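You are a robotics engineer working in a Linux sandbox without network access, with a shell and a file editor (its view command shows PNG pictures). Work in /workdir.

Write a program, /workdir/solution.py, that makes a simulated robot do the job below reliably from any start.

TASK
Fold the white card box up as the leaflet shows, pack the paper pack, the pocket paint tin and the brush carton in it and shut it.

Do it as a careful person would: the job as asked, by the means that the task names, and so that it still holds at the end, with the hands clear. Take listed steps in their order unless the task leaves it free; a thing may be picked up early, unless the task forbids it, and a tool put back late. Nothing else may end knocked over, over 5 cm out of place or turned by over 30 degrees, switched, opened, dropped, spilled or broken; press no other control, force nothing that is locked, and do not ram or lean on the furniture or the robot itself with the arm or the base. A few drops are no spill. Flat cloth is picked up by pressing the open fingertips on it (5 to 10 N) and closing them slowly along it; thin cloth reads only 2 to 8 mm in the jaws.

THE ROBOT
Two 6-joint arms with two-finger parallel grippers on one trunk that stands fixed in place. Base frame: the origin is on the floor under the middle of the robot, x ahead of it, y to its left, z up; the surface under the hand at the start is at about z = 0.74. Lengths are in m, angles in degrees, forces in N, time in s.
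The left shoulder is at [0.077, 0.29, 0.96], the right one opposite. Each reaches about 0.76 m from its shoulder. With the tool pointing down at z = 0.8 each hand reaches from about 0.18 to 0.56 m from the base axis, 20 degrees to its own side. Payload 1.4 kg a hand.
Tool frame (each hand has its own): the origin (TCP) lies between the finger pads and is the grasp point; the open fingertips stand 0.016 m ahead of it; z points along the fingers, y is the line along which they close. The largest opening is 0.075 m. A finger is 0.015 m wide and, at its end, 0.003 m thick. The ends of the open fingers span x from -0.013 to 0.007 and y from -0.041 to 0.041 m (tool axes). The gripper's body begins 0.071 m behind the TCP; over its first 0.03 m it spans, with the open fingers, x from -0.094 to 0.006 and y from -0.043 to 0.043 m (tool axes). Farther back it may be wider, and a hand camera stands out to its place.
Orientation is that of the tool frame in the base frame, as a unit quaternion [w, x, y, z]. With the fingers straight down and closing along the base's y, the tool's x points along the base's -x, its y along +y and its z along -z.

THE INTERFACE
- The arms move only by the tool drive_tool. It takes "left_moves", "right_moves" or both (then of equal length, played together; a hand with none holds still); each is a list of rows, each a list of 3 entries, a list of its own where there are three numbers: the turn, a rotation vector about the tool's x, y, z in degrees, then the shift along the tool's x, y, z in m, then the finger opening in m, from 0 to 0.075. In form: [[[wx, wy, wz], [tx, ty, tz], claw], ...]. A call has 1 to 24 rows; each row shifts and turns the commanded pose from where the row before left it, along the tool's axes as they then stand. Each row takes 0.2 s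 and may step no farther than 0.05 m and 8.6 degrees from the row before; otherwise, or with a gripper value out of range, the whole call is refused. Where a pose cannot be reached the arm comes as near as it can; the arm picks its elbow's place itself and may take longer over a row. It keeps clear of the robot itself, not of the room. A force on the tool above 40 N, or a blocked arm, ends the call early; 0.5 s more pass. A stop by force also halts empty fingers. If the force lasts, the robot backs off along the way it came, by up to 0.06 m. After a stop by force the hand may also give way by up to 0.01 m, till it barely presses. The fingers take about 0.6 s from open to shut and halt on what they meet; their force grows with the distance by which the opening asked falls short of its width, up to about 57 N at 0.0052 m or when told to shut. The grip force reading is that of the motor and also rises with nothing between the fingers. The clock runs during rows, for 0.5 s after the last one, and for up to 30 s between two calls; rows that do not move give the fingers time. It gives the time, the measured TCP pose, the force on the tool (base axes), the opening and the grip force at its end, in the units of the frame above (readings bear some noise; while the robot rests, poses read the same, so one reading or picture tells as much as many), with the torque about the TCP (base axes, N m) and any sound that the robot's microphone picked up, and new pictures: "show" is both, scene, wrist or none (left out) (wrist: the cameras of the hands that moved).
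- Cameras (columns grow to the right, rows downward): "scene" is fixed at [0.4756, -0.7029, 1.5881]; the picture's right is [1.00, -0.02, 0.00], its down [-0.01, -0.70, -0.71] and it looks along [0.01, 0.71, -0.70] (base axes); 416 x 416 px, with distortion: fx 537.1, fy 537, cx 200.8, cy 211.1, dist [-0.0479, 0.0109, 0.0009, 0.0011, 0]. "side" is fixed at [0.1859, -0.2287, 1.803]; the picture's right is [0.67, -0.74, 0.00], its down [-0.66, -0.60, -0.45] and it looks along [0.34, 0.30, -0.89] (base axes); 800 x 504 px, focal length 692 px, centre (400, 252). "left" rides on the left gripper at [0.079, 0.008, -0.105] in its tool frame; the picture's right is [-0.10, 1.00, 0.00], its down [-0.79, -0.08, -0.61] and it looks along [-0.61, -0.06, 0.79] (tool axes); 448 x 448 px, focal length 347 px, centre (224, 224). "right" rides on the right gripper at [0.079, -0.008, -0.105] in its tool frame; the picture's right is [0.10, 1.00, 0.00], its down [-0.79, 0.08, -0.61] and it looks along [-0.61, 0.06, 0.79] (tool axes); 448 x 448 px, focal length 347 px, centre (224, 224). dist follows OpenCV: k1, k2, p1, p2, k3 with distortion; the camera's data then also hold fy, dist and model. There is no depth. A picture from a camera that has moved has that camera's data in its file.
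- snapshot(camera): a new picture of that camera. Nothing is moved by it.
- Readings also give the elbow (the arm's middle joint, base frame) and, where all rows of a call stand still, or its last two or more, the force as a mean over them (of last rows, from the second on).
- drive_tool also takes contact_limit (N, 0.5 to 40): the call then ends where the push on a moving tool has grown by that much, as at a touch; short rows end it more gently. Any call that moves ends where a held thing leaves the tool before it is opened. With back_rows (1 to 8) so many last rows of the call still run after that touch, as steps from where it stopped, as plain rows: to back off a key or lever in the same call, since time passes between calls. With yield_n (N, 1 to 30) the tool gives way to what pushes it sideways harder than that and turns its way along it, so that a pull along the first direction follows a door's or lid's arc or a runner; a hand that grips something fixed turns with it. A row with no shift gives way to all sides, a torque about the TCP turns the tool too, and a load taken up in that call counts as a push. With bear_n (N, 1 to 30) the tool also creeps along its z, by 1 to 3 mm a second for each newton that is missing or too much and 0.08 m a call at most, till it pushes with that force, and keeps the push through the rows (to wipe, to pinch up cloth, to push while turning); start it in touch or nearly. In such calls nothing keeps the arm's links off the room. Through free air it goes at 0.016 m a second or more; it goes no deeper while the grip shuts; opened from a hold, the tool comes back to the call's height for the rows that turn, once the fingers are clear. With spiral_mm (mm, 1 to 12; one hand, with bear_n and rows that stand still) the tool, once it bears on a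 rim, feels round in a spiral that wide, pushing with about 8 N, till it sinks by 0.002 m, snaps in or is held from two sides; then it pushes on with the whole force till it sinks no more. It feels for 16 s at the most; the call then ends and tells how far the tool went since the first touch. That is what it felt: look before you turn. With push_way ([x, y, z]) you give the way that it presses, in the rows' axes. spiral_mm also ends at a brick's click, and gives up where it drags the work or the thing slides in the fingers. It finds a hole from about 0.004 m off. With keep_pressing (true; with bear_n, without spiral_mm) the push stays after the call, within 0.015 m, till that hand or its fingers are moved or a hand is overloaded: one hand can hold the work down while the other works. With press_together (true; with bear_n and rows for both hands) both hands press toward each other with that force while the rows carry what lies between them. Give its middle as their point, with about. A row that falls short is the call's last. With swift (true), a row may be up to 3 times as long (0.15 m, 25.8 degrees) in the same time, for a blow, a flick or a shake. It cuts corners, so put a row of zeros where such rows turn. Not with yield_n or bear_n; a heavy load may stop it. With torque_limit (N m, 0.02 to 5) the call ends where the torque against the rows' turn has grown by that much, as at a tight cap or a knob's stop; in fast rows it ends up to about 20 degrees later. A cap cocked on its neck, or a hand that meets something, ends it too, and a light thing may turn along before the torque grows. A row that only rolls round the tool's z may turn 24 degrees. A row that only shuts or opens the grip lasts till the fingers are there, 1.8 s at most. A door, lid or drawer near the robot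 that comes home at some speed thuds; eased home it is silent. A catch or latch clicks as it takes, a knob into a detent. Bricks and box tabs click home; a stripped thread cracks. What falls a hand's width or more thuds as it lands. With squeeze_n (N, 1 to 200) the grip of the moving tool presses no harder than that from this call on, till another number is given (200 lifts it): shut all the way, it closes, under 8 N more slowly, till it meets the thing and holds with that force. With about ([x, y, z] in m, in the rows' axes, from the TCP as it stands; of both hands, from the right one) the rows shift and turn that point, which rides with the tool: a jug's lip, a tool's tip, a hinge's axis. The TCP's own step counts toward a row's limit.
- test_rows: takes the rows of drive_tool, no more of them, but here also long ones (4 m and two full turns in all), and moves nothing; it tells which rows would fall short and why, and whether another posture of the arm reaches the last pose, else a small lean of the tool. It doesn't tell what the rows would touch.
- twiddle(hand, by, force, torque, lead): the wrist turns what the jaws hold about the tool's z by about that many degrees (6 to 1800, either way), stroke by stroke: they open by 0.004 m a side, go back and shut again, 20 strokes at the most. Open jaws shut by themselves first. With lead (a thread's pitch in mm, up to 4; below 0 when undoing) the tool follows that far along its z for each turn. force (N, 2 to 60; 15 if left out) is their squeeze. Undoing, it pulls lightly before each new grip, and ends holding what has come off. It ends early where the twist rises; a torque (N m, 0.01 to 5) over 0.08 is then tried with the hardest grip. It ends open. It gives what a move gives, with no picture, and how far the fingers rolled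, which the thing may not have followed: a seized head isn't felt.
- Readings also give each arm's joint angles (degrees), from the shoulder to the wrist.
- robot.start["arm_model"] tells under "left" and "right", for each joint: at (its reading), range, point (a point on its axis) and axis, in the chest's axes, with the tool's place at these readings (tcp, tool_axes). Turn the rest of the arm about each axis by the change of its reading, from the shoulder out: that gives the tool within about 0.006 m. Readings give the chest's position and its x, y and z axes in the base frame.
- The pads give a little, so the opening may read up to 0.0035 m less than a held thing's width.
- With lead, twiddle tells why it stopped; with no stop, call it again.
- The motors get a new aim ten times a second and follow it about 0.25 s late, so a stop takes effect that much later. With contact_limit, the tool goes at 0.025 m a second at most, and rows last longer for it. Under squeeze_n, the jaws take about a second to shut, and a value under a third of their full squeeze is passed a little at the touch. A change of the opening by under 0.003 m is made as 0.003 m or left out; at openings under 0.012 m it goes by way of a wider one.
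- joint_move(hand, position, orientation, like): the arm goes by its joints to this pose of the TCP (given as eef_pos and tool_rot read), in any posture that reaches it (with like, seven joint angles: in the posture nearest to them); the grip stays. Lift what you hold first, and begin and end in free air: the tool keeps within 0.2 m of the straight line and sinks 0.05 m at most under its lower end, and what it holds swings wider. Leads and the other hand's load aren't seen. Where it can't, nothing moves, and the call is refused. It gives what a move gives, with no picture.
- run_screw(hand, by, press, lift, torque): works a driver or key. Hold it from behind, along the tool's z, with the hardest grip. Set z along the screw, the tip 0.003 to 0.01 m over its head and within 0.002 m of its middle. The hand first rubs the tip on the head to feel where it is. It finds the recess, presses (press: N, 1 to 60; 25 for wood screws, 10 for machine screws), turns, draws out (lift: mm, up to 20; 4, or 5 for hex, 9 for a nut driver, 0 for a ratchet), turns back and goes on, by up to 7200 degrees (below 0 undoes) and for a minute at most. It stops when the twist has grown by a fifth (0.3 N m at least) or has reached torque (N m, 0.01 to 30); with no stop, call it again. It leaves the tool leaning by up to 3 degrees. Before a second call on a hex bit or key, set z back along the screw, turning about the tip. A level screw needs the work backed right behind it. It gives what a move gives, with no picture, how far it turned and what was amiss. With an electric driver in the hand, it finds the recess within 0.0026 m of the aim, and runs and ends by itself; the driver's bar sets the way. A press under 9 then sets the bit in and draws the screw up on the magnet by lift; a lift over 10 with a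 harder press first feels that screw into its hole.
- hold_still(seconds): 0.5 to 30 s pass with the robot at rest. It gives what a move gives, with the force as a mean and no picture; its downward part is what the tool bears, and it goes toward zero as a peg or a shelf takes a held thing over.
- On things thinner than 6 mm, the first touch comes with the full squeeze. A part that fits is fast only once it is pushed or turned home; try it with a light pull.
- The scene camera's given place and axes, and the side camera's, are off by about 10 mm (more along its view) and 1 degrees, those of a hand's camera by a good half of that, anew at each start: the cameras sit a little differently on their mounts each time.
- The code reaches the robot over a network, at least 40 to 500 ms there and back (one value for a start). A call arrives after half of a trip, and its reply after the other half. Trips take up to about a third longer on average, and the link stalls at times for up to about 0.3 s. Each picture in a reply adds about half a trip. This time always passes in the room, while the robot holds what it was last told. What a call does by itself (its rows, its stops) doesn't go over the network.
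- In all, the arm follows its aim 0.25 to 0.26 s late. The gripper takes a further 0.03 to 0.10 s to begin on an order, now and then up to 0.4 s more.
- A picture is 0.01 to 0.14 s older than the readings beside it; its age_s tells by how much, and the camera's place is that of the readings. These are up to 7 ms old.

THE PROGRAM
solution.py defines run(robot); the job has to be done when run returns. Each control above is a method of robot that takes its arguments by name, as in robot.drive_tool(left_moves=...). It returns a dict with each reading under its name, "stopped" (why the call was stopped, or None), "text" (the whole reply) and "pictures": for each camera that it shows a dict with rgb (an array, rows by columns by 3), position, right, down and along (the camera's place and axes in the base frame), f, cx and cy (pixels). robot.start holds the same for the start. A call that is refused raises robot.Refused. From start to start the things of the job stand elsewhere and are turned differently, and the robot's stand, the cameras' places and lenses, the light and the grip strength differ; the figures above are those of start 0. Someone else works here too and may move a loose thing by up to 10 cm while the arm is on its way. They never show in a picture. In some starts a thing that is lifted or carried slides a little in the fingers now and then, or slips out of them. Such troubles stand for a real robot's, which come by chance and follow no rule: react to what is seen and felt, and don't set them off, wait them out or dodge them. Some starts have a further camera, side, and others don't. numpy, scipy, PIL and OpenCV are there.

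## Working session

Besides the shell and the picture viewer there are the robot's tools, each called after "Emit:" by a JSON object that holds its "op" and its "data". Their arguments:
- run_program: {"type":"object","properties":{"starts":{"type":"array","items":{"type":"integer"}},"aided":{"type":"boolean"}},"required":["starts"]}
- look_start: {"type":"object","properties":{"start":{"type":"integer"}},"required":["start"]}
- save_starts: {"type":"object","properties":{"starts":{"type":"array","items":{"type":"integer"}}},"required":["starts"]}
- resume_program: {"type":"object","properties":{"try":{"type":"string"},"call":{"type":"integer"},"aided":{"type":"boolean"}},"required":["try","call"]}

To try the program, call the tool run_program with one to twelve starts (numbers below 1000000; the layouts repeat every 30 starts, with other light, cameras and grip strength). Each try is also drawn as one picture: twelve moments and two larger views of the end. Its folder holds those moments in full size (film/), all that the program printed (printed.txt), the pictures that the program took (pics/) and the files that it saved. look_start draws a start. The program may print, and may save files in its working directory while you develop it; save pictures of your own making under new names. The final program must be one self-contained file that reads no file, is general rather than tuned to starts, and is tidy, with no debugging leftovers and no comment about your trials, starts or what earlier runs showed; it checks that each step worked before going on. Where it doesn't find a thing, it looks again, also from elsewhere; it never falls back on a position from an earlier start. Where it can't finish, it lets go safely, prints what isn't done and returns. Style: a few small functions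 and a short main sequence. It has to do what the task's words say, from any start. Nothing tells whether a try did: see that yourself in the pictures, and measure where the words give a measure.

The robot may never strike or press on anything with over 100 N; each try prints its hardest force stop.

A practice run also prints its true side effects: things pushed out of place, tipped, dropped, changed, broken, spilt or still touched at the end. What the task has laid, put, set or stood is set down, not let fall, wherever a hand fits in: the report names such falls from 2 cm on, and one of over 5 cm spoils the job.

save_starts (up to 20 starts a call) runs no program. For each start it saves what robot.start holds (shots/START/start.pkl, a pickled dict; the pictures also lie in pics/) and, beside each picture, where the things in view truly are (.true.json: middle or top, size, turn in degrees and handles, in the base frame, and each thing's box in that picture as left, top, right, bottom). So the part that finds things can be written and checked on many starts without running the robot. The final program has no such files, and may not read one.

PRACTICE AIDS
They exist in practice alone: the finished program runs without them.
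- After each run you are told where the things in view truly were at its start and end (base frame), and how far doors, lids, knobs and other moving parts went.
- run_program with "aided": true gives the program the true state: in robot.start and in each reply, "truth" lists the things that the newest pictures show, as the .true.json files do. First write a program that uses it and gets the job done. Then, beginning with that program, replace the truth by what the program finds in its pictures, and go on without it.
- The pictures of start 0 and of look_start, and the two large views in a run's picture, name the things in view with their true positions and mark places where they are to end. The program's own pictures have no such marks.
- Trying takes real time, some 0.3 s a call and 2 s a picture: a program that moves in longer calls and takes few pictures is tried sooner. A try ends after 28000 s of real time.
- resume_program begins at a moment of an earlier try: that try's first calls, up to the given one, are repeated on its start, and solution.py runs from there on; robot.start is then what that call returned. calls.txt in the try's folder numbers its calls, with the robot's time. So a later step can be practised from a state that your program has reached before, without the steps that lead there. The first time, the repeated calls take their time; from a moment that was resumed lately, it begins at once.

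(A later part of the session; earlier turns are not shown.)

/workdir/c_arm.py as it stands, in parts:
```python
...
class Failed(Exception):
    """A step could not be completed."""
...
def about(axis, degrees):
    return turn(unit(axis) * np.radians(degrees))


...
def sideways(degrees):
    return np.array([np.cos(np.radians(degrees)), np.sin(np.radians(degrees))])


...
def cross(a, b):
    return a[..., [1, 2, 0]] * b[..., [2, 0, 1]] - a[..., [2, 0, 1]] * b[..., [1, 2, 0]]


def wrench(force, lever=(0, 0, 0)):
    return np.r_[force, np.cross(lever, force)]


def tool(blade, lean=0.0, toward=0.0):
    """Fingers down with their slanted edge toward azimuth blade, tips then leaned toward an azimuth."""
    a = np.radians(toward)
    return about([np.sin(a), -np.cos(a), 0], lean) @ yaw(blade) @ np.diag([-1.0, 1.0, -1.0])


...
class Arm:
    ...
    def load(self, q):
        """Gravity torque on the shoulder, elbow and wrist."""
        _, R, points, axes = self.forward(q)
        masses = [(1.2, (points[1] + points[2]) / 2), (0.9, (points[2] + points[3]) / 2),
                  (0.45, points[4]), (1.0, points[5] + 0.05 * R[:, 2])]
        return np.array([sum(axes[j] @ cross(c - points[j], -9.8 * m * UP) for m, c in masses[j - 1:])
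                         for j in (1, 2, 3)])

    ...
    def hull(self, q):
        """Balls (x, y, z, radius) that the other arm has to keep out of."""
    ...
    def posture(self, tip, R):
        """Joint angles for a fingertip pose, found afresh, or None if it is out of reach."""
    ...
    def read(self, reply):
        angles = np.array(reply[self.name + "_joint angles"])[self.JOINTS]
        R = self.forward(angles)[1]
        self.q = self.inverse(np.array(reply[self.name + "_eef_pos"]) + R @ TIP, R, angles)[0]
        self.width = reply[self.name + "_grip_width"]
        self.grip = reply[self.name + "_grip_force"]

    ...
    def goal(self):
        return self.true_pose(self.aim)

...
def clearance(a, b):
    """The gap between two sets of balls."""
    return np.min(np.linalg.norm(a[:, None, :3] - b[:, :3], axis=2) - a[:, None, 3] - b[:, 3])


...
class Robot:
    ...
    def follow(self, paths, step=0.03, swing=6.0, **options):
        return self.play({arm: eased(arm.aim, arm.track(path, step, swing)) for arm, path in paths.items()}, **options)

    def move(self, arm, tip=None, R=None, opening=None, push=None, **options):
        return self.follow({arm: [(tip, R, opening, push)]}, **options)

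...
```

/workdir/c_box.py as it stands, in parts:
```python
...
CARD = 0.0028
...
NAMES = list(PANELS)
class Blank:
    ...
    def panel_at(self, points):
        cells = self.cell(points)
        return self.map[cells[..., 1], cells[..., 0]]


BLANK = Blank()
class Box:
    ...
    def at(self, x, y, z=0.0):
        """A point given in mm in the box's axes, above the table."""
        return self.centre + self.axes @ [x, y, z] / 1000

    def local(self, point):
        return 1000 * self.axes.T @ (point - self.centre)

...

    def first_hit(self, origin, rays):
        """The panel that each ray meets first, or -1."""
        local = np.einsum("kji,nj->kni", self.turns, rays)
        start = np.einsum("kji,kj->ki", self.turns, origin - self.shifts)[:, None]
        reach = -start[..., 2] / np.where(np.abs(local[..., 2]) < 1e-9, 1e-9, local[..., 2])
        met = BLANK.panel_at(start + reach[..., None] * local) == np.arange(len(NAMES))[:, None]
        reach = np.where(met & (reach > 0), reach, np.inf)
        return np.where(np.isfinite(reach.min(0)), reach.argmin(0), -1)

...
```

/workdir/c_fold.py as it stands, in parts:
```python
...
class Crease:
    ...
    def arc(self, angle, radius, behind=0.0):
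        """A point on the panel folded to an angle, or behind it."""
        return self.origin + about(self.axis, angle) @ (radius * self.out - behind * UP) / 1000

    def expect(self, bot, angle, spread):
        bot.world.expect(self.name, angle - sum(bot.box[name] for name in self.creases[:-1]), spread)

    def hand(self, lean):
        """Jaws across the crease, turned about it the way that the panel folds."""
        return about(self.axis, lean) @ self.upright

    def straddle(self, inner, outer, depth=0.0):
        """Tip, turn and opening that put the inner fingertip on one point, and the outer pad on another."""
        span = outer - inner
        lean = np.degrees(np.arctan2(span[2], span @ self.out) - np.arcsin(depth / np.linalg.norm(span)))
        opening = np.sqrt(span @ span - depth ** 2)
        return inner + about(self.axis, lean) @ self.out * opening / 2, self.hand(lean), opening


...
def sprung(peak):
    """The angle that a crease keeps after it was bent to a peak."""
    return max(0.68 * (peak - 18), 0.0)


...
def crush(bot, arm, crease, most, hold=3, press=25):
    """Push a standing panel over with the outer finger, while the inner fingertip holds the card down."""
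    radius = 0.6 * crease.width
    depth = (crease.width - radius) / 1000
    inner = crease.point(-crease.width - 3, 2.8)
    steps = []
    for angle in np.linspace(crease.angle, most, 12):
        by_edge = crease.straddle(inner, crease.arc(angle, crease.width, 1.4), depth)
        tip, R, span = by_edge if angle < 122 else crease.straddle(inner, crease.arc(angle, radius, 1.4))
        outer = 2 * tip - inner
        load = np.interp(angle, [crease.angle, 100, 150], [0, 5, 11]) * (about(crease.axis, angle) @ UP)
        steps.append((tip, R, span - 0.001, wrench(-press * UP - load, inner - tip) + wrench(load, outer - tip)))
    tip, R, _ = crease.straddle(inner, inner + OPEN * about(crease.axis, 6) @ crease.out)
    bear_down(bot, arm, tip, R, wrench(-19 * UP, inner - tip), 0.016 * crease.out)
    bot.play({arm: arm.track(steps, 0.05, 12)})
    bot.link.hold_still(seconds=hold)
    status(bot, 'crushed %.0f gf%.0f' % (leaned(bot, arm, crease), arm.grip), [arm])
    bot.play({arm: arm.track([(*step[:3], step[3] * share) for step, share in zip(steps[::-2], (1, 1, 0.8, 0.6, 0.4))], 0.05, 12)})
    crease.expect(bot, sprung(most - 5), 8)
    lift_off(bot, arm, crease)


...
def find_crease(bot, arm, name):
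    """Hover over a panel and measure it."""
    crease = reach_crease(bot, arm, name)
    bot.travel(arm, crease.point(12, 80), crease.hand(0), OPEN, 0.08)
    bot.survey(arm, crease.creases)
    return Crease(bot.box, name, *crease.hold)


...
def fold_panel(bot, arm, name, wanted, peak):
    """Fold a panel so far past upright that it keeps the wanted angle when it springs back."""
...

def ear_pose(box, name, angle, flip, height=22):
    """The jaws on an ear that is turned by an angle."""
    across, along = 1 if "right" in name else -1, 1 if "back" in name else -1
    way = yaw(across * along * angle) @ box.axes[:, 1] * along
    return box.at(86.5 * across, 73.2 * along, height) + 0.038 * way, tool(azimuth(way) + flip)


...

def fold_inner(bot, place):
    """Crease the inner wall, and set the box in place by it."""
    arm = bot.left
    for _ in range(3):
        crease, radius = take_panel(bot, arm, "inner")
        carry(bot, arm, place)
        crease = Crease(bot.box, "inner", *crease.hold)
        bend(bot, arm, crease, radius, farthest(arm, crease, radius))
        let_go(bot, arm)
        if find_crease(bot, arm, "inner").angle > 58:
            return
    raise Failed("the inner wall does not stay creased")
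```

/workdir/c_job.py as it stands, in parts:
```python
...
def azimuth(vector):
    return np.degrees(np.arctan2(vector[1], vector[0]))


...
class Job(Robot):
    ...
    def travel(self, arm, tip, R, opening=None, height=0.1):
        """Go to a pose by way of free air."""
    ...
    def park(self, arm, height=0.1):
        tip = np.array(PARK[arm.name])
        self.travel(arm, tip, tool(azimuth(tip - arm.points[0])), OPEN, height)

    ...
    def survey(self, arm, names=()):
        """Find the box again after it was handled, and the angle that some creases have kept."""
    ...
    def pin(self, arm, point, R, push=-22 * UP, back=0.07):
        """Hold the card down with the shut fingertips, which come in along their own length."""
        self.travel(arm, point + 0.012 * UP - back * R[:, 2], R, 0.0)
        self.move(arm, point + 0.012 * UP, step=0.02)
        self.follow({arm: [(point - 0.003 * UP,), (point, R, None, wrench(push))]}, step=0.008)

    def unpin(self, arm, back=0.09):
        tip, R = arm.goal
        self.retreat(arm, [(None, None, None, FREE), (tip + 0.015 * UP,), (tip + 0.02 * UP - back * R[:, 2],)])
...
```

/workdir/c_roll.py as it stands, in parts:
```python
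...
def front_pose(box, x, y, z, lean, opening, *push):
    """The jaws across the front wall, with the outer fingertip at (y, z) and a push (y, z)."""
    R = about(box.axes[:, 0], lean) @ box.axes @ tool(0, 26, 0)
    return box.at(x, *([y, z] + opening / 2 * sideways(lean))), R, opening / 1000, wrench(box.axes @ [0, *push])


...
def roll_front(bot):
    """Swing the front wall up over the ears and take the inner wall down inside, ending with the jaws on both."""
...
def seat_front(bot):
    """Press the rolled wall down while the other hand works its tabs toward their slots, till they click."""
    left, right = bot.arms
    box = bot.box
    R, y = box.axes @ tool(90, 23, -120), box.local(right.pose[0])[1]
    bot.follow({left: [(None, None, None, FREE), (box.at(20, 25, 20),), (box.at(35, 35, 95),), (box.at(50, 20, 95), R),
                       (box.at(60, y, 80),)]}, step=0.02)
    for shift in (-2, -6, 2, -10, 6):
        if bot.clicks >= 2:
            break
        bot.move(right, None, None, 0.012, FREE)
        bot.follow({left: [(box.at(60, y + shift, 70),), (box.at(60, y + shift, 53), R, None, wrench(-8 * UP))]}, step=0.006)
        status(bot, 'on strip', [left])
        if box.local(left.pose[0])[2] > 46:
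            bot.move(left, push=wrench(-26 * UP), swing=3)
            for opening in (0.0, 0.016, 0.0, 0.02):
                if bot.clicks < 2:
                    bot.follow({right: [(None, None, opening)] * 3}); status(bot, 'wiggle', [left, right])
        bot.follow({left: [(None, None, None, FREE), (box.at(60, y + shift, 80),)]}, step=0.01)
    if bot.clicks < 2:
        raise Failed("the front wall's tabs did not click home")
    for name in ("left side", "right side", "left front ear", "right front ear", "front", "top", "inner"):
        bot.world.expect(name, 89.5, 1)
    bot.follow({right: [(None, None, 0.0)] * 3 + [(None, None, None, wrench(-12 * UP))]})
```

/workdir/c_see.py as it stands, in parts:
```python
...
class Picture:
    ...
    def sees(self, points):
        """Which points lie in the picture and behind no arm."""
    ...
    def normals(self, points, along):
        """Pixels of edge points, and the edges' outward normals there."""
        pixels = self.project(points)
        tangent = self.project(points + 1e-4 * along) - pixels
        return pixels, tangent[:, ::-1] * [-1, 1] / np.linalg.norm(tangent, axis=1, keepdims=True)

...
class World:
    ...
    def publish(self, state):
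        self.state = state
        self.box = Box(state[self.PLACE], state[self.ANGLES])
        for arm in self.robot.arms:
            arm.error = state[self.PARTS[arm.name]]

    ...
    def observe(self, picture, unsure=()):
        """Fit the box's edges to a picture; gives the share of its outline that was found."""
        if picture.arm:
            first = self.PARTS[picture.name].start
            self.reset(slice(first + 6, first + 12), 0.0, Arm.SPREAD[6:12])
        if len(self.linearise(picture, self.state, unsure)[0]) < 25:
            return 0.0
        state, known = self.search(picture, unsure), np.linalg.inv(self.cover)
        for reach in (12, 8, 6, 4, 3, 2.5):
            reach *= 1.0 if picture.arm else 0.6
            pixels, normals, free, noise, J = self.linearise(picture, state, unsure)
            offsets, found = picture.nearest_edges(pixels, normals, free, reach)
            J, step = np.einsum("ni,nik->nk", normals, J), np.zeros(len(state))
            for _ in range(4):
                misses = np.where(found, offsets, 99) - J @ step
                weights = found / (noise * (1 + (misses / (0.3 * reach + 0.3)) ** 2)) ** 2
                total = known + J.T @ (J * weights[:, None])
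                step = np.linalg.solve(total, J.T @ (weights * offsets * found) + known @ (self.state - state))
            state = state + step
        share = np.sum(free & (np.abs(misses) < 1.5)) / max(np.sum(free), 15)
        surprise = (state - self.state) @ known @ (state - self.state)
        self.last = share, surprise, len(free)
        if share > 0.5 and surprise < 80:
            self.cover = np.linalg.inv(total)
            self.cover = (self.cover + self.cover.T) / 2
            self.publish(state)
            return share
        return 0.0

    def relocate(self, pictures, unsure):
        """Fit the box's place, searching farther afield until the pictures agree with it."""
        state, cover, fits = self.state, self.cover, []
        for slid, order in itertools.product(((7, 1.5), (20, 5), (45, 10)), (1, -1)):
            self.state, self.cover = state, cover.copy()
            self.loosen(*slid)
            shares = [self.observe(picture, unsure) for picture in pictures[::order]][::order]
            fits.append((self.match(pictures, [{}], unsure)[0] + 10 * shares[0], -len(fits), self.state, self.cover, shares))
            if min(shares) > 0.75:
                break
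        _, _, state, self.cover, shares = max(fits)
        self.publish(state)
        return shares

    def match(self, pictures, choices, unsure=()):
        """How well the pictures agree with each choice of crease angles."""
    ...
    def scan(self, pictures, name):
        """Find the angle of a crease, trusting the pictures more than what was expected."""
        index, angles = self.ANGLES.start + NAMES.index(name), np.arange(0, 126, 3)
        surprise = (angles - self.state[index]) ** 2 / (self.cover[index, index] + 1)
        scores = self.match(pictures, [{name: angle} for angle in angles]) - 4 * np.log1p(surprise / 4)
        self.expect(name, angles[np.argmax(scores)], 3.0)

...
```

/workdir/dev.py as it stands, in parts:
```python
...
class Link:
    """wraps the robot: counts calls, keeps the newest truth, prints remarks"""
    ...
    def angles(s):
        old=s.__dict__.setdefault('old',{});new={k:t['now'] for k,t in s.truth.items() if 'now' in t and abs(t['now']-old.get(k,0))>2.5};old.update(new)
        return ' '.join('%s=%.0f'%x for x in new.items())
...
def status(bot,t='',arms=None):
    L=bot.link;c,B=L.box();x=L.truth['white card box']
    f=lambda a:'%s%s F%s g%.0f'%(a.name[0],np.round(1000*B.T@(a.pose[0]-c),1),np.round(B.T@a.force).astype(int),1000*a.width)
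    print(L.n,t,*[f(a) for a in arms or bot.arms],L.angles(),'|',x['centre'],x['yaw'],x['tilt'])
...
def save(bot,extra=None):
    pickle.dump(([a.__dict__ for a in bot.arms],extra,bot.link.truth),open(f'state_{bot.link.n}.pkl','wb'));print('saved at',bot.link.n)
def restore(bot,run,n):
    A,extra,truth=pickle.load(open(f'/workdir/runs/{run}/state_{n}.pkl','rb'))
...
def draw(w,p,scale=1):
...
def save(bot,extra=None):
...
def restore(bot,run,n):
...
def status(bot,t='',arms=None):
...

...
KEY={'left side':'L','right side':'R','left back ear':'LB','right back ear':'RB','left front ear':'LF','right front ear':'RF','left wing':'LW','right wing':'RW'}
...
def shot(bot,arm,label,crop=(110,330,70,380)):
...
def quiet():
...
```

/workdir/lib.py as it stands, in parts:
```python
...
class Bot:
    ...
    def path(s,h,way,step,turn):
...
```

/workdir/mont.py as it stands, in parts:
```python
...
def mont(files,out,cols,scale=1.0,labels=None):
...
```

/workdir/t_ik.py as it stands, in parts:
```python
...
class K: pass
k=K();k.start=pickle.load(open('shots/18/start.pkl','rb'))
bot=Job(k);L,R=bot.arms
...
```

```bash
cd /workdir; cat > c_lid.py <<'EOF'
from c_roll import *

# ---------------------------------------------------------------- the lid


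def lid_point(back, lid, along, inward):
    """Place (y, z) of a point along the lid and inward of it, with the back wall and the lid at given angles."""
    return [76.5, 1.4] + 50 * sideways(back) + along * sideways(back + lid) + inward * sideways(back + lid + 90)


def lid_pose(box, back, lid, along, force=0.0):
    """The shut fingertips pushing on the outside of the lid."""
    return (box.at(0, *lid_point(back, lid, along, -4)), box.axes @ tool(0, 50, -60), 0.0,
            wrench(box.axes @ [0, *force * sideways(back + lid + 90)]))


def lift_lid(bot):
    """Draw the lid up by its flap, so that it stays clear of the table."""
    arm = bot.left
    crease = find_crease(bot, arm, "flap")

    def pose(back, opening, above=0):
        lid = min(back, 12)
        tip = bot.box.at(crease.hold[0], *lid_point(back, lid, 143.1, 0))
        return tip + (22 + above) / 1000 * about(crease.axis, 0.4 * (back + lid)) @ UP, crease.hand(0.4 * (back + lid)), opening

    bot.follow({arm: [pose(0, 0.06, 55), pose(0, 0.06)]}, step=0.015)
    bot.follow({arm: [pose(0, 0.0)] * 4}); status(bot, 'pinched', [arm])
    bot.follow({arm: [pose(back, 0.0) for back in np.linspace(0, 50, 11)] + [()] * 5}, step=0.015); status(bot, 'lifted', [arm])
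    bot.follow({arm: [pose(back, 0.0) for back in np.linspace(50, 13, 8)] + [pose(13, 0.06)] * 3 + [pose(13, 0.06, 50)]}, step=0.015)
    bot.world.expect("back", sprung(50), 5); status(bot, 'let go', [arm])
EOF
cat > solution.py <<'EOF'
import sys; sys.path.insert(0,'/workdir')
from c_lid import *
from dev import *
def run(robot):
    quiet()
    bot=Job(Link(robot));left,right=bot.arms;w=bot.world
    restore(bot,'070_start18',483);bot.link.angles()
    w.expect('flap',103,2)
    lift_lid(bot)
    box=bot.box
    tip,R=lid_pose(box,10,0,190)[:2]
    bot.travel(left,tip,R,0.0,0.15); save(bot)
    bot.follow({left:[lid_pose(box,10,0,120)]},step=0.015); status(bot,'under',[left]); shot(bot,'side','scoop')
    for k in [(25,8,120),(45,12,115),(65,13,105),(80,14,95),(90,20,90,2)]:
        bot.follow({left:[lid_pose(box,*k)]},step=0.012); status(bot,str(k),[left])
    shot(bot,'side','up'); save(bot)
    y=box.local(right.pose[0])[1]-5
    bot.follow({right:[front_pose(box,-35,y,24,2,24,0,0),front_pose(box,-35,y,30,45,26,1,-2)]},step=0.01); status(bot,'brace',[right,left]); save(bot)
    for k in [(90,35,90,2),(90,45,90,2),(90,55,90,2),(90,65,95,2)]:
        bot.follow({left:[lid_pose(box,*k)]},step=0.008); status(bot,str(k),[left])
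    shot(bot,'side','in'); save(bot)
    bot.follow({right:[front_pose(box,-35,y,45,45,26,0,0),front_pose(box,-35,y-50,60,45,26,0,0)]},step=0.01); status(bot,'off',[right,left])
    for k in [(90,75,100,2),(90,83,110,2),(90,90,115,3),(90,92,115,8),(90,92,115,15)]:
        bot.follow({left:[lid_pose(box,*k)]},step=0.008); status(bot,str(k),[left])
    shot(bot,'side','shut'); save(bot)
    bot.link.hold_still(seconds=5)
    for k in [(90,85,115),(90,75,115),(90,60,115),(90,40,115)]:
        bot.follow({left:[lid_pose(box,*k)]},step=0.008); status(bot,str(k),[left])
EOF
```

```text
(no output)
```

Emit:
{"op": "resume_program", "data": {"try": "070_start18", "call": 483, "aided": true}}

```text
start 18: the program ran to its end; ended at 973 s after 39 calls; force stops 0; side effects: kit box front is still touched; kit box lid is still touched; picture: runs/071_start18/film.png
truly, at the start (base frame, m): white card box middle [0.425, 0.082, 0.741], turned 0.0 degrees; paper pack middle [0.293, -0.107, 0.748], turned 147.0 degrees; white card box inside top [0.425, 0.083, 0.743], turned 0.0 degrees; pocket paint tin middle [0.311, -0.221, 0.749], turned -162.0 degrees; brush carton middle [0.585, -0.137, 0.748], turned -134.0 degrees; white card box left side middle [0.313, 0.081, 0.741], turned to 0.0 degrees (shut 90.0, open 0.0); white card box left back ear middle [0.313, 0.182, 0.741], turned to 0.0 degrees (shut 90.0, open 0.0); white card box left front ear middle [0.313, -0.021, 0.741], turned to -0.0 degrees (shut 90.0, open 0.0); white card box back wall middle [0.424, 0.183, 0.741], turned to -0.0 degrees (shut 90.0, open 0.0); white card box front wall middle [0.425, -0.02, 0.741], turned to -0.0 degrees (shut 90.0, open 0.0); white card box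 wall top middle [0.425, -0.049, 0.741], turned to -0.0 degrees (shut 90.0, open 0.0); white card box left lid wing middle [0.323, 0.283, 0.741], turned to 0.0 degrees (shut 90.0, open 0.0); white card box inner wall middle [0.425, -0.077, 0.741], turned to -0.0 degrees (shut 90.0, open 0.0); white card box lid middle [0.424, 0.28, 0.741], turned to 0.0 degrees (shut 90.0, open 0.0); white card box right side middle [0.536, 0.082, 0.741], turned to 0.0 degrees (shut 90.0, open 0.0); white card box right back ear middle [0.536, 0.183, 0.741], turned to 0.0 degrees (shut 90.0, open 0.0)
truly, at the end (base frame, m): white card box middle [0.392, 0.048, 0.773], turned -15.0 degrees; paper pack middle [0.293, -0.107, 0.748], turned 147.0 degrees; white card box inside top [0.392, 0.049, 0.776], turned -15.0 degrees; pocket paint tin middle [0.311, -0.221, 0.749], turned -162.0 degrees; brush carton middle [0.585, -0.137, 0.748], turned -134.0 degrees; white card box left front ear middle [0.316, -0.012, 0.766], turned to 89.6 degrees (shut 90.0, open 0.0); white card box lid middle [0.424, 0.172, 0.896], turned to 56.5 degrees (shut 90.0, open 0.0); white card box inner wall middle [0.373, -0.024, 0.768], turned to 98.9 degrees (shut 90.0, open 0.0); white card box front wall middle [0.371, -0.029, 0.764], turned to 89.5 degrees (shut 90.0, open 0.0); white card box wall top middle [0.369, -0.037, 0.789], turned to 80.2 degrees (shut 90.0, open 0.0); white card box left lid wing middle [0.339, 0.176, 0.902], turned to 84.7 degrees (shut 90.0, open 0.0); white card box left side middle [0.305, 0.06, 0.796], turned to 88.9 degrees (shut 90.0, open 0.0); white card box back wall middle [0.415, 0.138, 0.816], turned to -1.4 degrees (shut 90.0, open 0.0); white card box lid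 flap middle [0.423, 0.167, 0.976], turned to 71.4 degrees (shut 90.0, open 0.0); white card box left back ear middle [0.35, 0.122, 0.83], turned to 79.2 degrees (shut 90.0, open 0.0); white card box right lid wing middle [0.5, 0.134, 0.902], turned to 87.1 degrees (shut 90.0, open 0.0)
truly, parts that move: white card box left side turns from 90 (shut) to 0 (open) degrees: 0 at the start, 0 to 88.9 on the way, 88.9 at the end; white card box left back ear turns from 90 (shut) to 0 (open) degrees: 0 at the start, 0 to 91.7 on the way, 79.2 at the end; white card box left front ear turns from 90 (shut) to 0 (open) degrees: -0 at the start, -0 to 100.5 on the way, 89.6 at the end; white card box back wall turns from 90 (shut) to 0 (open) degrees: -0 at the start, -17.8 to 16.2 on the way, -1.4 at the end; white card box front wall turns from 90 (shut) to 0 (open) degrees: -0 at the start, -0 to 91.7 on the way, 89.5 at the end; white card box wall top turns from 90 (shut) to 0 (open) degrees: -0 at the start, -0 to 83 on the way, 80.2 at the end; white card box left lid wing turns from 90 (shut) to 0 (open) degrees: 0 at the start, 0 to 149.3 on the way, 84.7 at the end; white card box inner wall turns from 90 (shut) to 0 (open) degrees: -0 at the start, -0 to 125.5 on the way, 98.9 at the end
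```

```bash
cd /workdir; cat runs/071_start18/log.txt | cut -c1-150
```

```text
486 see flap 84/104 at 386 174 -2 [0.8 0.5 0.8 0.5]
488 pinched l(-27,267,23)F(-0,-0,-3)g2 flap=88 | 18 -3 -0 t0
490 lifted l(-25,162,176)F(-1,-2,9)g2 lid=55 flap=40 | 19 -1 -1 t2
491 let go l(-28,243,142)F(1,-2,7)g60 lid=23 flap=70 | 19 0 -0 t1
saved at 494
495 under l(-4,244,25)F(2,-1,-1)g0  | 19 0 -0 t0
497 (25, 8, 120) l(-2,227,82)F(1,-2,-1)g0 lid=34 | 19 0 -0 t1
498 (45, 12, 115) l(-2,182,127)F(1,-2,-1)g0 lid=50 | 19 0 -0 t1
499 (65, 13, 105) l(-1,128,146)F(2,-3,-3)g0 lid=74 | 19 0 -0 t1
500 (80, 14, 95) l(2,89,146)F(2,-4,-4)g0 lid=91 RB=83 | 19 0 -0 t1
501 (90, 20, 90, 2) l(13,75,139)F(4,-13,-9)g0 LB=92 RB=92 | 23 -9 -2 t1
saved at 502
503 brace r(-47,-91,17)F(0,1,3)g27 l(1,52,140)F(0,-3,-2)g0 LB=79 back=10 lid=84 | 21 -37 -11 t22
saved at 503
504 (90, 35, 90, 2) l(11,37,134)F(3,-8,-8)g0 back=14 lid=91 RB=86 | 26 -42 -15 t21
505 (90, 45, 90, 2) l(21,31,132)F(4,-12,-13)g0 LB=88 RB=90 | 30 -47 -19 t20
  STOP 506 stopped in row 4 (right hand): the held thing left the tool; the commanded pose is now the measured one
507 (90, 55, 90, 2) l(39,26,125)F(-2,-8,-8)g0 LB=81 RB=87 | 37 -57 -26 t24
508 (90, 65, 95, 2) l(54,21,119)F(0,-11,-13)g0 LB=86 RB=90 | 37 -57 -26 t24
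saved at 509
510 off r(-52,-158,28)F(-2,-2,13)g27 l(9,3,91)F(-1,-4,-3)g0 LB=79 RB=82 | 17 -108 -14 t11
511 (90, 75, 100, 2) l(10,-6,79)F(2,-7,-7)g0  | 14 -117 -16 t9
512 (90, 83, 110, 2) l(14,-14,67)F(2,-9,-8)g0  | 11 -127 -18 t7
513 (90, 90, 115, 3) l(21,-12,52)F(2,-11,-10)g0 back=7 lid=95 | 12 -128 -18 t6
514 (90, 92, 115, 8) l(13,-5,32)F(-1,-8,-9)g0 back=-11 lid=109 RW=87 | 9 -125 -15 t5
515 (90, 92, 115, 15) l(-9,6,8)F(-2,-7,-9)g0 back=-18 lid=102 RB=76 | 4 -120 -10 t4
saved at 516
  STOP 518 stopped in row 4 (right hand): the held thing left the tool; the commanded pose is now the measured one
519 (90, 85, 115) l(17,-22,66)F(-1,-5,-1)g0 back=-1 lid=68 | 11 -136 -20 t22
520 (90, 75, 115) l(6,-27,84)F(-2,0,2)g0 lid=59 | 7 -137 -17 t28
521 (90, 60, 115) l(-3,-22,109)F(-2,4,5)g0  | 5 -130 -13 t33
522 (90, 40, 115) l(-1,5,139)F(-2,3,3)g0  | 6 -126 -13 t25
```

```bash
cd /workdir; python3 - <<'EOF'
import cv2,sys,pickle
sys.path.insert(0,'/workdir')
from c_lid import *
from mont import mont
g=lambda r,n:pickle.load(open(f'/workdir/runs/{r}_start18/see_{n:03d}.pkl','rb'))[0][0].rgb[:380,:,::-1].copy()
mont([g('070',443),g('070',331),g('066',146),g('066',200),cv2.imread('/workdir/runs/070_start18/see_443_side.jpg')[60:440,250:698],cv2.imread('/workdir/runs/071_start18/shots.png')[60:440,1050:1498]],'/workdir/v/a.png',3,1,['']*6)
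EOF
```

```text
(no output)
```

View /workdir/v/a.png

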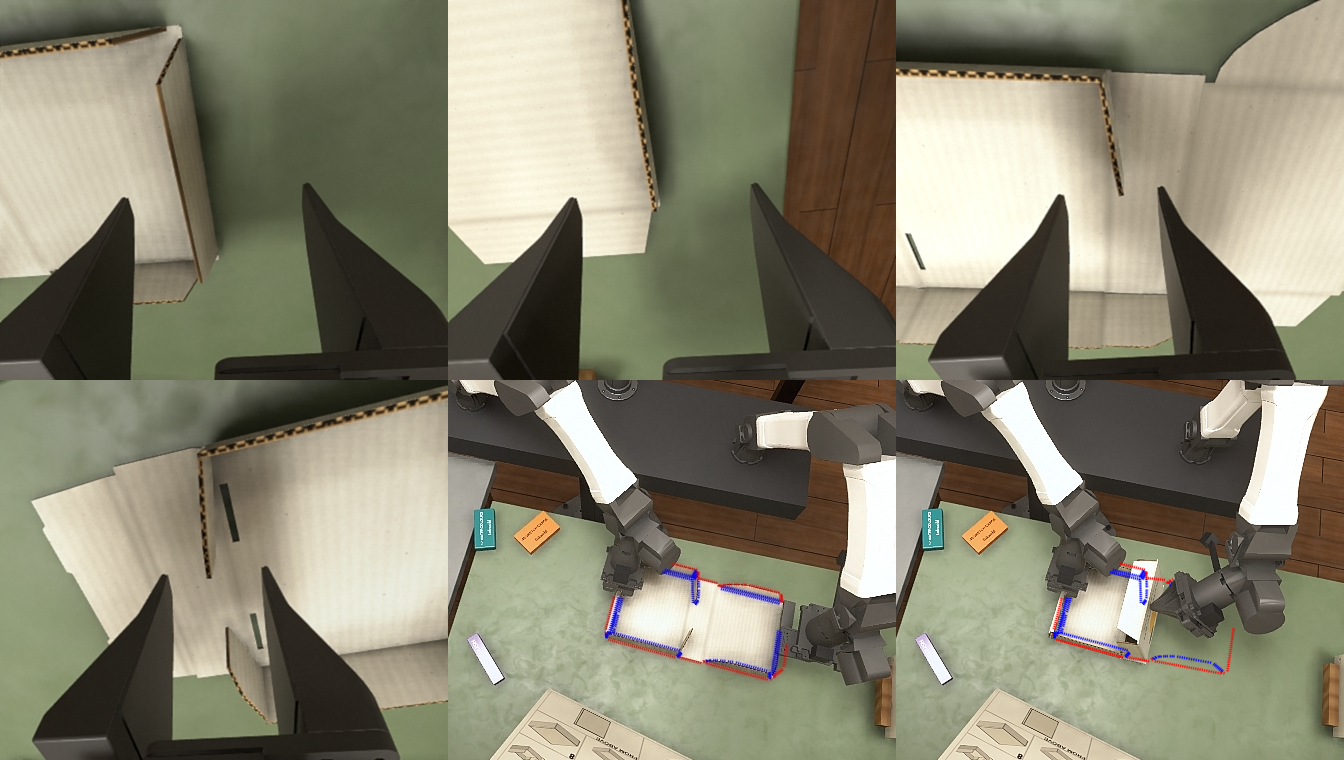

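```bash
cd /workdir; cat > t_ang.py <<'EOF'
from c_lid import *
from dev import *
import sys,time,glob
class K: pass
k=K();k.start=pickle.load(open('shots/18/start.pkl','rb'))
bot=Job(k);w=bot.world;E=[];out=[]
for run in sys.argv[1:]:
  for f in sorted(glob.glob(f'runs/{run}*/see_*.pkl')):
    P,x,C,names,tr=pickle.load(open(f,'rb'))
    names=tuple(n for n in names if n!='front')
    if not names: continue
    t=sum(tr[NAMES.index(n)] for n in names);e=[]
    for off in(-12,12):
        w.cover=C.copy();w.publish(x.copy());w.expect(names[-1],max(0,tr[NAMES.index(names[-1])]+off),8)
        w.relocate(P,names)
        for n in names[::-1]: w.scan(P,n)
        sh=[w.observe(p) for p in P]
        e.append(sum(w.box[n] for n in names)-t)
    E+=e
    if max(map(abs,e))>2.5 or min(sh)<0.6: out.append('%s %s %.0f: %+.0f %+.0f s%.1f'%(f[-7:-4],KEY.get(names[-1],names[-1]),t,*e,sh[0]))
print(' | '.join(out));print(len(E),'median',np.median(np.abs(E)),'rms',np.sqrt(np.mean(np.square(E))))
EOF
python3 t_ang.py 066 070
python3 - <<'EOF'
s=open('/workdir/c_box.py').read()
i=s.index('    def first_hit')
s=s[:i]+'''    def first_hit(self, origin, rays, before=np.inf):
        """The panel that each ray meets first, or -1."""
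        local = np.einsum("kji,nj->kni", self.turns, rays)
        start = np.einsum("kji,kj->ki", self.turns, origin - self.shifts)[:, None]
        reach = -start[..., 2] / np.where(np.abs(local[..., 2]) < 1e-9, 1e-9, local[..., 2])
        met = BLANK.panel_at(start + reach[..., None] * local) == np.arange(len(NAMES))[:, None]
        reach = np.where(met & (reach > 0) & (reach < before), reach, np.inf)
        return np.where(np.isfinite(reach.min(0)), reach.argmin(0), -1)

    def edges(self, camera, unsure=()):
        """Edge points that a camera sees: place, direction, panel, and whether the picture darkens beyond them."""
        use = (BLANK.crease < 0) | (self.angles[BLANK.crease] > 30)
        use &= ~BLANK.carries[[NAMES.index(name) for name in unsure]].any(0)[BLANK.owners]
        face = np.repeat([[1], [-1]], use.sum(), axis=0)
        use = np.tile(np.nonzero(use)[0], 2)
        owners, eye = BLANK.owners[use], camera.position
        R = self.turns[owners]
        rays = np.einsum("nij,nj->ni", R, BLANK.points[use]) + self.shifts[owners] - eye
        outward, normal = np.einsum("nij,nj->ni", R, BLANK.normals[use]), face * R[:, :, 2]
        points, along, depth = eye + rays + normal * CARD / 2, cross(normal, outward), np.linalg.norm(rays, axis=1)
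        aside = cross(rays, along)
        aside *= 0.0015 / np.linalg.norm(aside, axis=1, keepdims=True)
        cut = (BLANK.crease[use] < 0) & (-np.sum(outward * rays, axis=1) * CARD * camera.focal[0] > 3 * depth ** 2)
        seen = camera.sees(points)
        cut, plain = seen & cut, seen & ~cut & (np.sum(normal * rays, axis=1) < -0.08 * depth)
        cut[cut] = (self.first_hit(eye, rays[cut], 0.98) < 0) & (self.first_hit(eye, (rays - 2 * aside)[cut]) >= 0)
        plain[plain] = self.first_hit(eye, (rays - 0.002 * outward)[plain]) == owners[plain]
        seen = cut | plain
        return points[seen], along[seen], owners[seen], cut[seen] | (self.first_hit(eye, (rays + aside)[seen]) < 0)
'''
open('/workdir/c_box.py','w').write(s)
EOF
python3 t_ang.py 066 070
```

```text
068 L 80: -3 +1 s1.0 | 118 R 72: -1 +42 s0.7 | 128 R 82: +3 +3 s0.9 | 146 LB 79: -13 +17 s0.9 | 293 LW 1: -0 +4 s1.0 | 302 LW 19: -5 +2 s1.0 | 331 LW 86: +4 +4 s1.0 | 335 RW 0: -0 +13 s0.8 | 344 RW 10: -6 +6 s0.6 | 382 RW 91: +4 +4 s0.7 | 385 flap 1: -0 +7 s0.9 | 394 flap 17: +3 +6 s0.9 | 403 flap 27: +4 +1 s0.8 | 413 flap 74: +0 +1 s0.8 | 423 flap 95: +5 -10 s0.8 | 433 flap 98: +5 -13 s0.8 | 443 flap 101: -17 -17 s0.8 | 453 flap 103: -19 +6 s0.8 | 463 flap 104: -20 +6 s0.8 | 473 flap 104: -20 -20 s0.8 | 483 flap 104: -19 +5 s0.8
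92 median 1.586083936641339 rms 7.819512938509239
204 inner 0: +2 +3 s0.9 | 222 inner 9: -4 -1 s0.9 | 293 LW 1: -0 +4 s1.0 | 302 LW 19: -5 +2 s1.0 | 331 LW 86: +0 -5 s1.0 | 335 RW 0: -0 +13 s0.8 | 344 RW 10: -6 +6 s0.6 | 382 RW 91: +0 +0 s0.7 | 385 flap 1: -1 +4 s0.8 | 394 flap 17: +3 +6 s0.8 | 403 flap 27: +2 +4 s0.8 | 413 flap 74: +2 +7 s0.7 | 423 flap 95: +1 -13 s0.9 | 433 flap 98: -16 -16 s0.9 | 443 flap 101: -20 -20 s0.9 | 453 flap 103: -22 +1 s0.9 | 463 flap 104: -22 -22 s0.8 | 473 flap 104: -22 -22 s0.8 | 483 flap 104: -22 -22 s0.8
92 median 1.036083127348295 rms 7.671457013721839
```

```bash
cd /workdir; cat > t_one.py <<'EOF'
from c_lid import *
from dev import *
from mont import mont
import sys
class K: pass
k=K();k.start=pickle.load(open('shots/18/start.pkl','rb'))
bot=Job(k);w=bot.world;ims=[]
for a in sys.argv[1:]:
    r,n=a.split('/')
    import glob
    P,x,C,names,tr=pickle.load(open(glob.glob(f'runs/{r}*/see_{int(n):03d}.pkl')[0],'rb'))
    w.cover=C;w.publish(x);print(np.round(x[w.ANGLES]),np.round(tr))
    if names:
        n=names[-1];t=tr[NAMES.index(n)];A=np.arange(max(0,t-27),t+16,3)
        print(np.round(A))
        for p in P: s=w.match([p],[{n:a} for a in A]);print(np.round(s-s.min()))
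        w.expect(n,t,1)
    ims.append(draw(w,P[0])[:390]);ims.append(cv2.resize(draw(w,P[1],3)[600:1190,1050:1900],None,fx=.66,fy=.66,interpolation=cv2.INTER_AREA))
mont(ims,'v/a.png',2,1,['']*9)
EOF
python3 t_one.py 070/443 070/335
```

```text
[ 0. 92. 89. 90. 90. 76. 76. 89. 91. 86.  0.  0. 96. 85. 84.] [ nan  89.  89.  90.  90.  74.  78.  90.  82.  99.  -0.   0.  91.  86. 101.]
[ 74.  77.  80.  83.  86.  89.  92.  95.  98. 101. 104. 107. 110. 113. 116.]
[33. 35. 46. 48. 10.  5.  2.  1.  0. 12. 59. 27. 18. 17. 17.]
[6. 6. 5. 6. 5. 5. 4. 4. 4. 6. 2. 0. 0. 6. 7.]
[ 0. 92. 89. 90. 90. 76. 75. 91. 88. 88.  0.  0.  0. 90.  0.] [nan 89. 89. 90. 90. 74. 78. 90. 82. 98. -0.  0.  0. 86.  0.]
[ 0.  3.  6.  9. 12. 15.]
[4. 3. 3. 3. 2. 0.]
[0. 0. 1. 1. 0. 1.]
```

View /workdir/v/a.png

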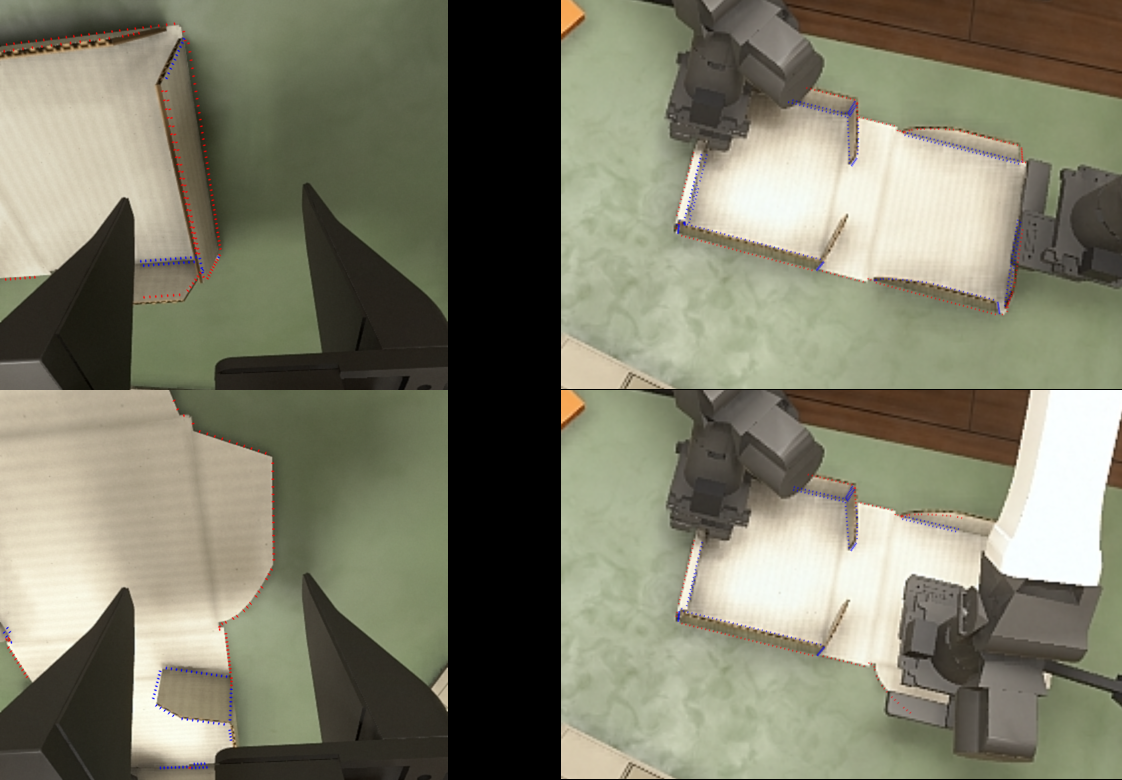

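```bash
cd /workdir; python3 - <<'EOF'
s=open('c_see.py').read()
s=s.replace("np.arange(0, 126, 3)","np.r_[0:54:3, 54:122:1.5]").replace("if share > 0.5 and surprise < 80","if share > 0.4 and surprise < 80").replace("if min(shares) > 0.75:","if shares[0] > 0.75 and min(shares) > 0.5:")
open('c_see.py','w').write(s)
s=open('c_fold.py').read()
i,j=s.index('def ear_pose'),s.index('def fold_inner')
s=s[:i]+'''def ear_pose(box, name, angle, height=27, tilted=True):
    """The jaws on an ear that is turned by an angle; on the far side they tilt to fit between ear and side wall."""
    across, along = 1 if "right" in name else -1, 1 if "back" in name else -1
    way = yaw(across * along * angle) @ box.axes[:, 1] * along
    blade = azimuth(-across * way)
    return box.at(86.5 * across, 73.2 * along, height) + 0.042 * way, tool(blade, 25 * tilted * (across > 0), blade)


def ear_path(box, name, most):
    """Turn the pinched ear, with a new grip halfway."""
    start = box[name]
    half = max(start, 100)
    path = [(*ear_pose(box, name, angle, tilted=False), 0.0) for angle in np.linspace(start, half, 12)]
    if "right" in name:
        path += [(*ear_pose(box, name, half, tilted=tilted), opening)
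                 for tilted, opening in [(False, 0.008)] * 3 + [(True, 0.008)] + [(True, 0.0)] * 3]
    return path + [(*ear_pose(box, name, angle), 0.0) for angle in np.linspace(half, most, 9)]


def hold_for(bot, path, along):
    """Where the right hand can hold the card down with most room for a path of the left hand."""
    postures = [bot.left.posture(tip + lift * UP, R) for tip, R, _ in path[::3] for lift in (0, 0.05)]
    if any(q is None for q in postures):
        raise Failed("an ear is out of reach")
    swept, holds = np.concatenate([bot.left.hull(q) for q in postures]), []
    for across, lean, toward in itertools.product((0, 35, -35, -60), (30, 45, 55), (90, 60, 40, 120)):
        point, R = bot.box.at(across, along, 2.8), bot.box.axes @ tool(min(toward, 90), lean, toward)
        q = bot.right.posture(point, R)
        if q is not None:
            holds.append((min(clearance(swept, bot.right.hull(q)), 0.045), -len(holds), point, R))
    if not holds:
        raise Failed("the right hand does not reach the box")
    print('  plan', round(1000 * max(holds)[0]), np.round(bot.box.local(max(holds)[2])), np.round(max(holds)[3][:, 2], 2))
    return max(holds)[2:]


def turn_ear(bot, name, most):
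    """Pinch an ear and turn it into the box, while the right hand holds the card down."""
    arm = bot.left
    bot.travel(arm, *ear_pose(bot.box, name, bot.box[name], 75, False), 0.06, 0.075)
    bot.pin(bot.right, *hold_for(bot, ear_path(bot.box, name, most), -105 if "back" in name else -160))
    bot.survey(arm)
    path = ear_path(bot.box, name, most)
    bot.move(arm, *path[0][:2], step=0.02)
    bot.move(arm, opening=0.0)
    status(bot, 'ear', [arm])
    if arm.width > 0.001:
        bot.follow({arm: path + [()] * 12}, swing=8)
        status(bot, 'turned', [arm])
        bot.follow({arm: [ear_pose(bot.box, name, angle) for angle in np.linspace(most, sprung(most), 9)]}, swing=8)
        bot.world.expect(name, sprung(most) - 4, 8)
    bot.follow({arm: [(None, None, 0.04)] * 3 + [(arm.goal[0] + 0.05 * UP,)]})
    bot.unpin(bot.right)
    bot.park(bot.right)
    bot.survey(arm, (name,))


def fold_ear(bot, name, wanted):
    for again in range(3):
        turn_ear(bot, name, wanted + 67 + 4 * again)
        if bot.box[name] > wanted - 4 - 2 * again:
            return
    raise Failed(f"the {name} does not stay folded")


'''+s[j:]
s=s.replace("lean = np.degrees(np.arctan2(span[2], span @ self.out) - np.arcsin(depth / np.linalg.norm(span)))","lean = np.degrees(np.arctan2(span[2], span @ self.out) - np.arcsin(depth / np.linalg.norm(span)))")
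s=s.replace('''        by_edge = crease.straddle(inner, crease.arc(angle, crease.width, 1.4), depth)
        tip, R, span = by_edge if angle < 122 else crease.straddle(inner, crease.arc(angle, radius, 1.4))
''','''        contact, beyond = (crease.width, depth) if angle < 122 else (radius, 0.0)
        tip, R, span = crease.straddle(inner, crease.arc(angle, contact, 1.4), beyond)
''')
open('c_fold.py','w').write(s)
s=open('c_roll.py').read()
i,j=s.index('    for shift in (-2, -6'),s.index('    for name in ("left side", "right side", "left front ear"')
s=s[:i]+'''    for shift in (-2, -6, 2, -10, 6):
        bot.move(right, None, None, 0.012, FREE)
        bot.follow({left: [(box.at(60, y + shift, 70),), (box.at(60, y + shift, 53), R, None, wrench(-8 * UP))]}, step=0.006)
        status(bot, 'on strip', [left])
        on_top = box.local(left.pose[0])[2] > 46
        if on_top:
            bot.move(left, push=wrench(-26 * UP), swing=3)
            for opening in (0.016, 0.02):
                bot.follow({right: [(None, None, 0.0)] * 4 + [(None, None, opening)] * 4}); status(bot, 'wiggle', [left, right])
        bot.follow({left: [(None, None, None, FREE), (box.at(60, y + shift, 80),)]}, step=0.01)
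        if on_top and bot.clicks >= 2:
            break
    else:
        raise Failed("the front wall's tabs did not click home")
'''+s[j:]
open('c_roll.py','w').write(s)
EOF
python3 t_ang.py 070
cat > solution.py <<'EOF'
import sys; sys.path.insert(0,'/workdir')
from c_lid import *
from dev import *
def run(robot):
    quiet()
    bot=Job(Link(robot));L,R=bot.arms;w=bot.world
    restore(bot,'066_start18',128);bot.link.angles()
    for n,a in(('left back ear',91),('right back ear',91),('right front ear',85),('left front ear',85)): fold_ear(bot,n,a)
    save(bot)
    fold_inner(bot,np.array([385,180,0]))
    save(bot)
    roll_front(bot);seat_front(bot);save(bot)
    fold_panel(bot,L,'left wing',87,155)
    fold_panel(bot,L,'right wing',87,155)
    save(bot)
    fold_panel(bot,L,'flap',94,165)
    save(bot)
    lift_lid(bot)
    save(bot)
EOF
```

```text
293 LW 1: -0 +4 s1.0 | 302 LW 19: -5 +2 s1.0 | 335 RW 0: -0 +13 s0.8 | 344 RW 10: -6 +6 s0.6 | 372 RW 75: -1 -0 s0.8 | 382 RW 91: -0 -0 s0.7 | 385 flap 1: -1 +4 s0.8 | 394 flap 17: +3 +6 s0.8 | 403 flap 27: +2 +3 s0.7 | 413 flap 74: +2 +7 s0.7 | 423 flap 95: +1 -13 s0.9 | 433 flap 98: +1 -16 s0.9 | 443 flap 101: -20 -20 s0.9 | 453 flap 103: -22 +1 s0.9 | 463 flap 104: -22 -22 s0.8 | 473 flap 104: -22 -22 s0.8 | 483 flap 104: -23 -22 s0.8
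44 median 1.9770761398622092 rms 10.7536674291736
```

Emit:
{"op": "resume_program", "data": {"try": "066_start18", "call": 128, "aided": true}}

```text
start 18: the program crashed; ended at 377 s after 58 calls; force stops 0; side effects: none; picture: runs/072_start18/film.png
truly, at the start (base frame, m): white card box middle [0.425, 0.082, 0.741], turned 0.0 degrees; paper pack middle [0.293, -0.107, 0.748], turned 147.0 degrees; white card box inside top [0.425, 0.083, 0.743], turned 0.0 degrees; pocket paint tin middle [0.311, -0.221, 0.749], turned -162.0 degrees; brush carton middle [0.585, -0.137, 0.748], turned -134.0 degrees; white card box left side middle [0.313, 0.081, 0.741], turned to 0.0 degrees (shut 90.0, open 0.0); white card box left back ear middle [0.313, 0.182, 0.741], turned to 0.0 degrees (shut 90.0, open 0.0); white card box left front ear middle [0.313, -0.021, 0.741], turned to -0.0 degrees (shut 90.0, open 0.0); white card box back wall middle [0.424, 0.183, 0.741], turned to -0.0 degrees (shut 90.0, open 0.0); white card box front wall middle [0.425, -0.02, 0.741], turned to -0.0 degrees (shut 90.0, open 0.0); white card box wall top middle [0.425, -0.049, 0.741], turned to -0.0 degrees (shut 90.0, open 0.0); white card box left lid wing middle [0.323, 0.283, 0.741], turned to 0.0 degrees (shut 90.0, open 0.0); white card box inner wall middle [0.425, -0.077, 0.741], turned to -0.0 degrees (shut 90.0, open 0.0); white card box lid middle [0.424, 0.28, 0.741], turned to 0.0 degrees (shut 90.0, open 0.0); white card box right side middle [0.536, 0.082, 0.741], turned to 0.0 degrees (shut 90.0, open 0.0); white card box right back ear middle [0.536, 0.183, 0.741], turned to 0.0 degrees (shut 90.0, open 0.0)
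truly, at the end (base frame, m): white card box middle [0.371, 0.21, 0.742], turned 3.0 degrees; paper pack middle [0.275, -0.098, 0.748], turned 123.0 degrees; white card box inside top [0.371, 0.212, 0.743], turned 3.0 degrees; pocket paint tin middle [0.311, -0.221, 0.749], turned -162.0 degrees; brush carton middle [0.585, -0.137, 0.748], turned -134.0 degrees; white card box right front ear middle [0.467, 0.113, 0.766], turned to 0.2 degrees (shut 90.0, open 0.0); white card box front wall middle [0.377, 0.109, 0.742], turned to 0.0 degrees (shut 90.0, open 0.0); white card box wall top middle [0.379, 0.08, 0.742], turned to 1.4 degrees (shut 90.0, open 0.0); white card box right side middle [0.461, 0.215, 0.766], turned to 82.2 degrees (shut 90.0, open 0.0); white card box inner wall middle [0.38, 0.053, 0.742], turned to 0.1 degrees (shut 90.0, open 0.0); white card box left front ear middle [0.287, 0.103, 0.766], turned to -0.2 degrees (shut 90.0, open 0.0); white card box right back ear middle [0.429, 0.287, 0.77], turned to 90.9 degrees (shut 90.0, open 0.0); white card box left side middle [0.281, 0.205, 0.766], turned to 80.6 degrees (shut 90.0, open 0.0); white card box left back ear middle [0.304, 0.281, 0.771], turned to 87.6 degrees (shut 90.0, open 0.0); white card box back wall middle [0.366, 0.312, 0.742], turned to -0.0 degrees (shut 90.0, open 0.0); leaflet middle [0.755, 0.184, 0.873], turned -103.0 degrees
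truly, parts that move: white card box left side turns from 90 (shut) to 0 (open) degrees: 0 at the start, 0 to 138.2 on the way, 80.6 at the end; white card box left back ear turns from 90 (shut) to 0 (open) degrees: 0 at the start, -7.5 to 157.1 on the way, 87.6 at the end; white card box left front ear turns from 90 (shut) to 0 (open) degrees: -0 at the start, -7.5 to -0 on the way, -0.2 at the end; white card box back wall turns from 90 (shut) to 0 (open) degrees: -0 at the start, -0.5 to 1.6 on the way, -0 at the end; white card box front wall turns from 90 (shut) to 0 (open) degrees: -0 at the start, -6.6 to 0.4 on the way, 0 at the end; white card box wall top turns from 90 (shut) to 0 (open) degrees: -0 at the start, -0 to 5.1 on the way, 1.4 at the end; white card box left lid wing turns from 90 (shut) to 0 (open) degrees: 0 at the start, 0 to 0.8 on the way, 0.8 at the end; white card box inner wall turns from 90 (shut) to 0 (open) degrees: -0 at the start, -0 to 0.1 on the way, 0.1 at the end
Traceback (most recent call last):
  File "solution.py", line 8, in run
    for n,a in(('left back ear',91),('right back ear',91),('right front ear',85),('left front ear',85)): fold_ear(bot,n,a)
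                                                                                                         ~~~~~~~~^^^^^^^^^
  File "/workdir/c_fold.py", line 288, in fold_ear
    turn_ear(bot, name, wanted + 67 + 4 * again)
    ~~~~~~~~^^^^^^^^^^^^^^^^^^^^^^^^^^^^^^^^^^^^
  File "/workdir/c_fold.py", line 269, in turn_ear
    bot.pin(bot.right, *hold_for(bot, ear_path(bot.box, name, most), -105 if "back" in name else -160))
    ~~~~~~~^^^^^^^^^^^^^^^^^^^^^^^^^^^^^^^^^^^^^^^^^^^^^^^^^^^^^^^^^^^^^^^^^^^^^^^^^^^^^^^^^^^^^^^^^^^^
  File "/workdir/c_job.py", line 84, in pin
    self.travel(arm, point + 0.012 * UP - back * R[:, 2], R, 0.0)
    ~~~~~~~~~~~^^^^^^^^^^^^^^^^^^^^^^^^^^^^^^^^^^^^^^^^^^^^^^^^^^
  File "/workdir/c_job.py", line 44, in travel
    raise Failed(f"the {arm.name} hand cannot get there")
c_arm.Failed: the right hand cannot get there
```

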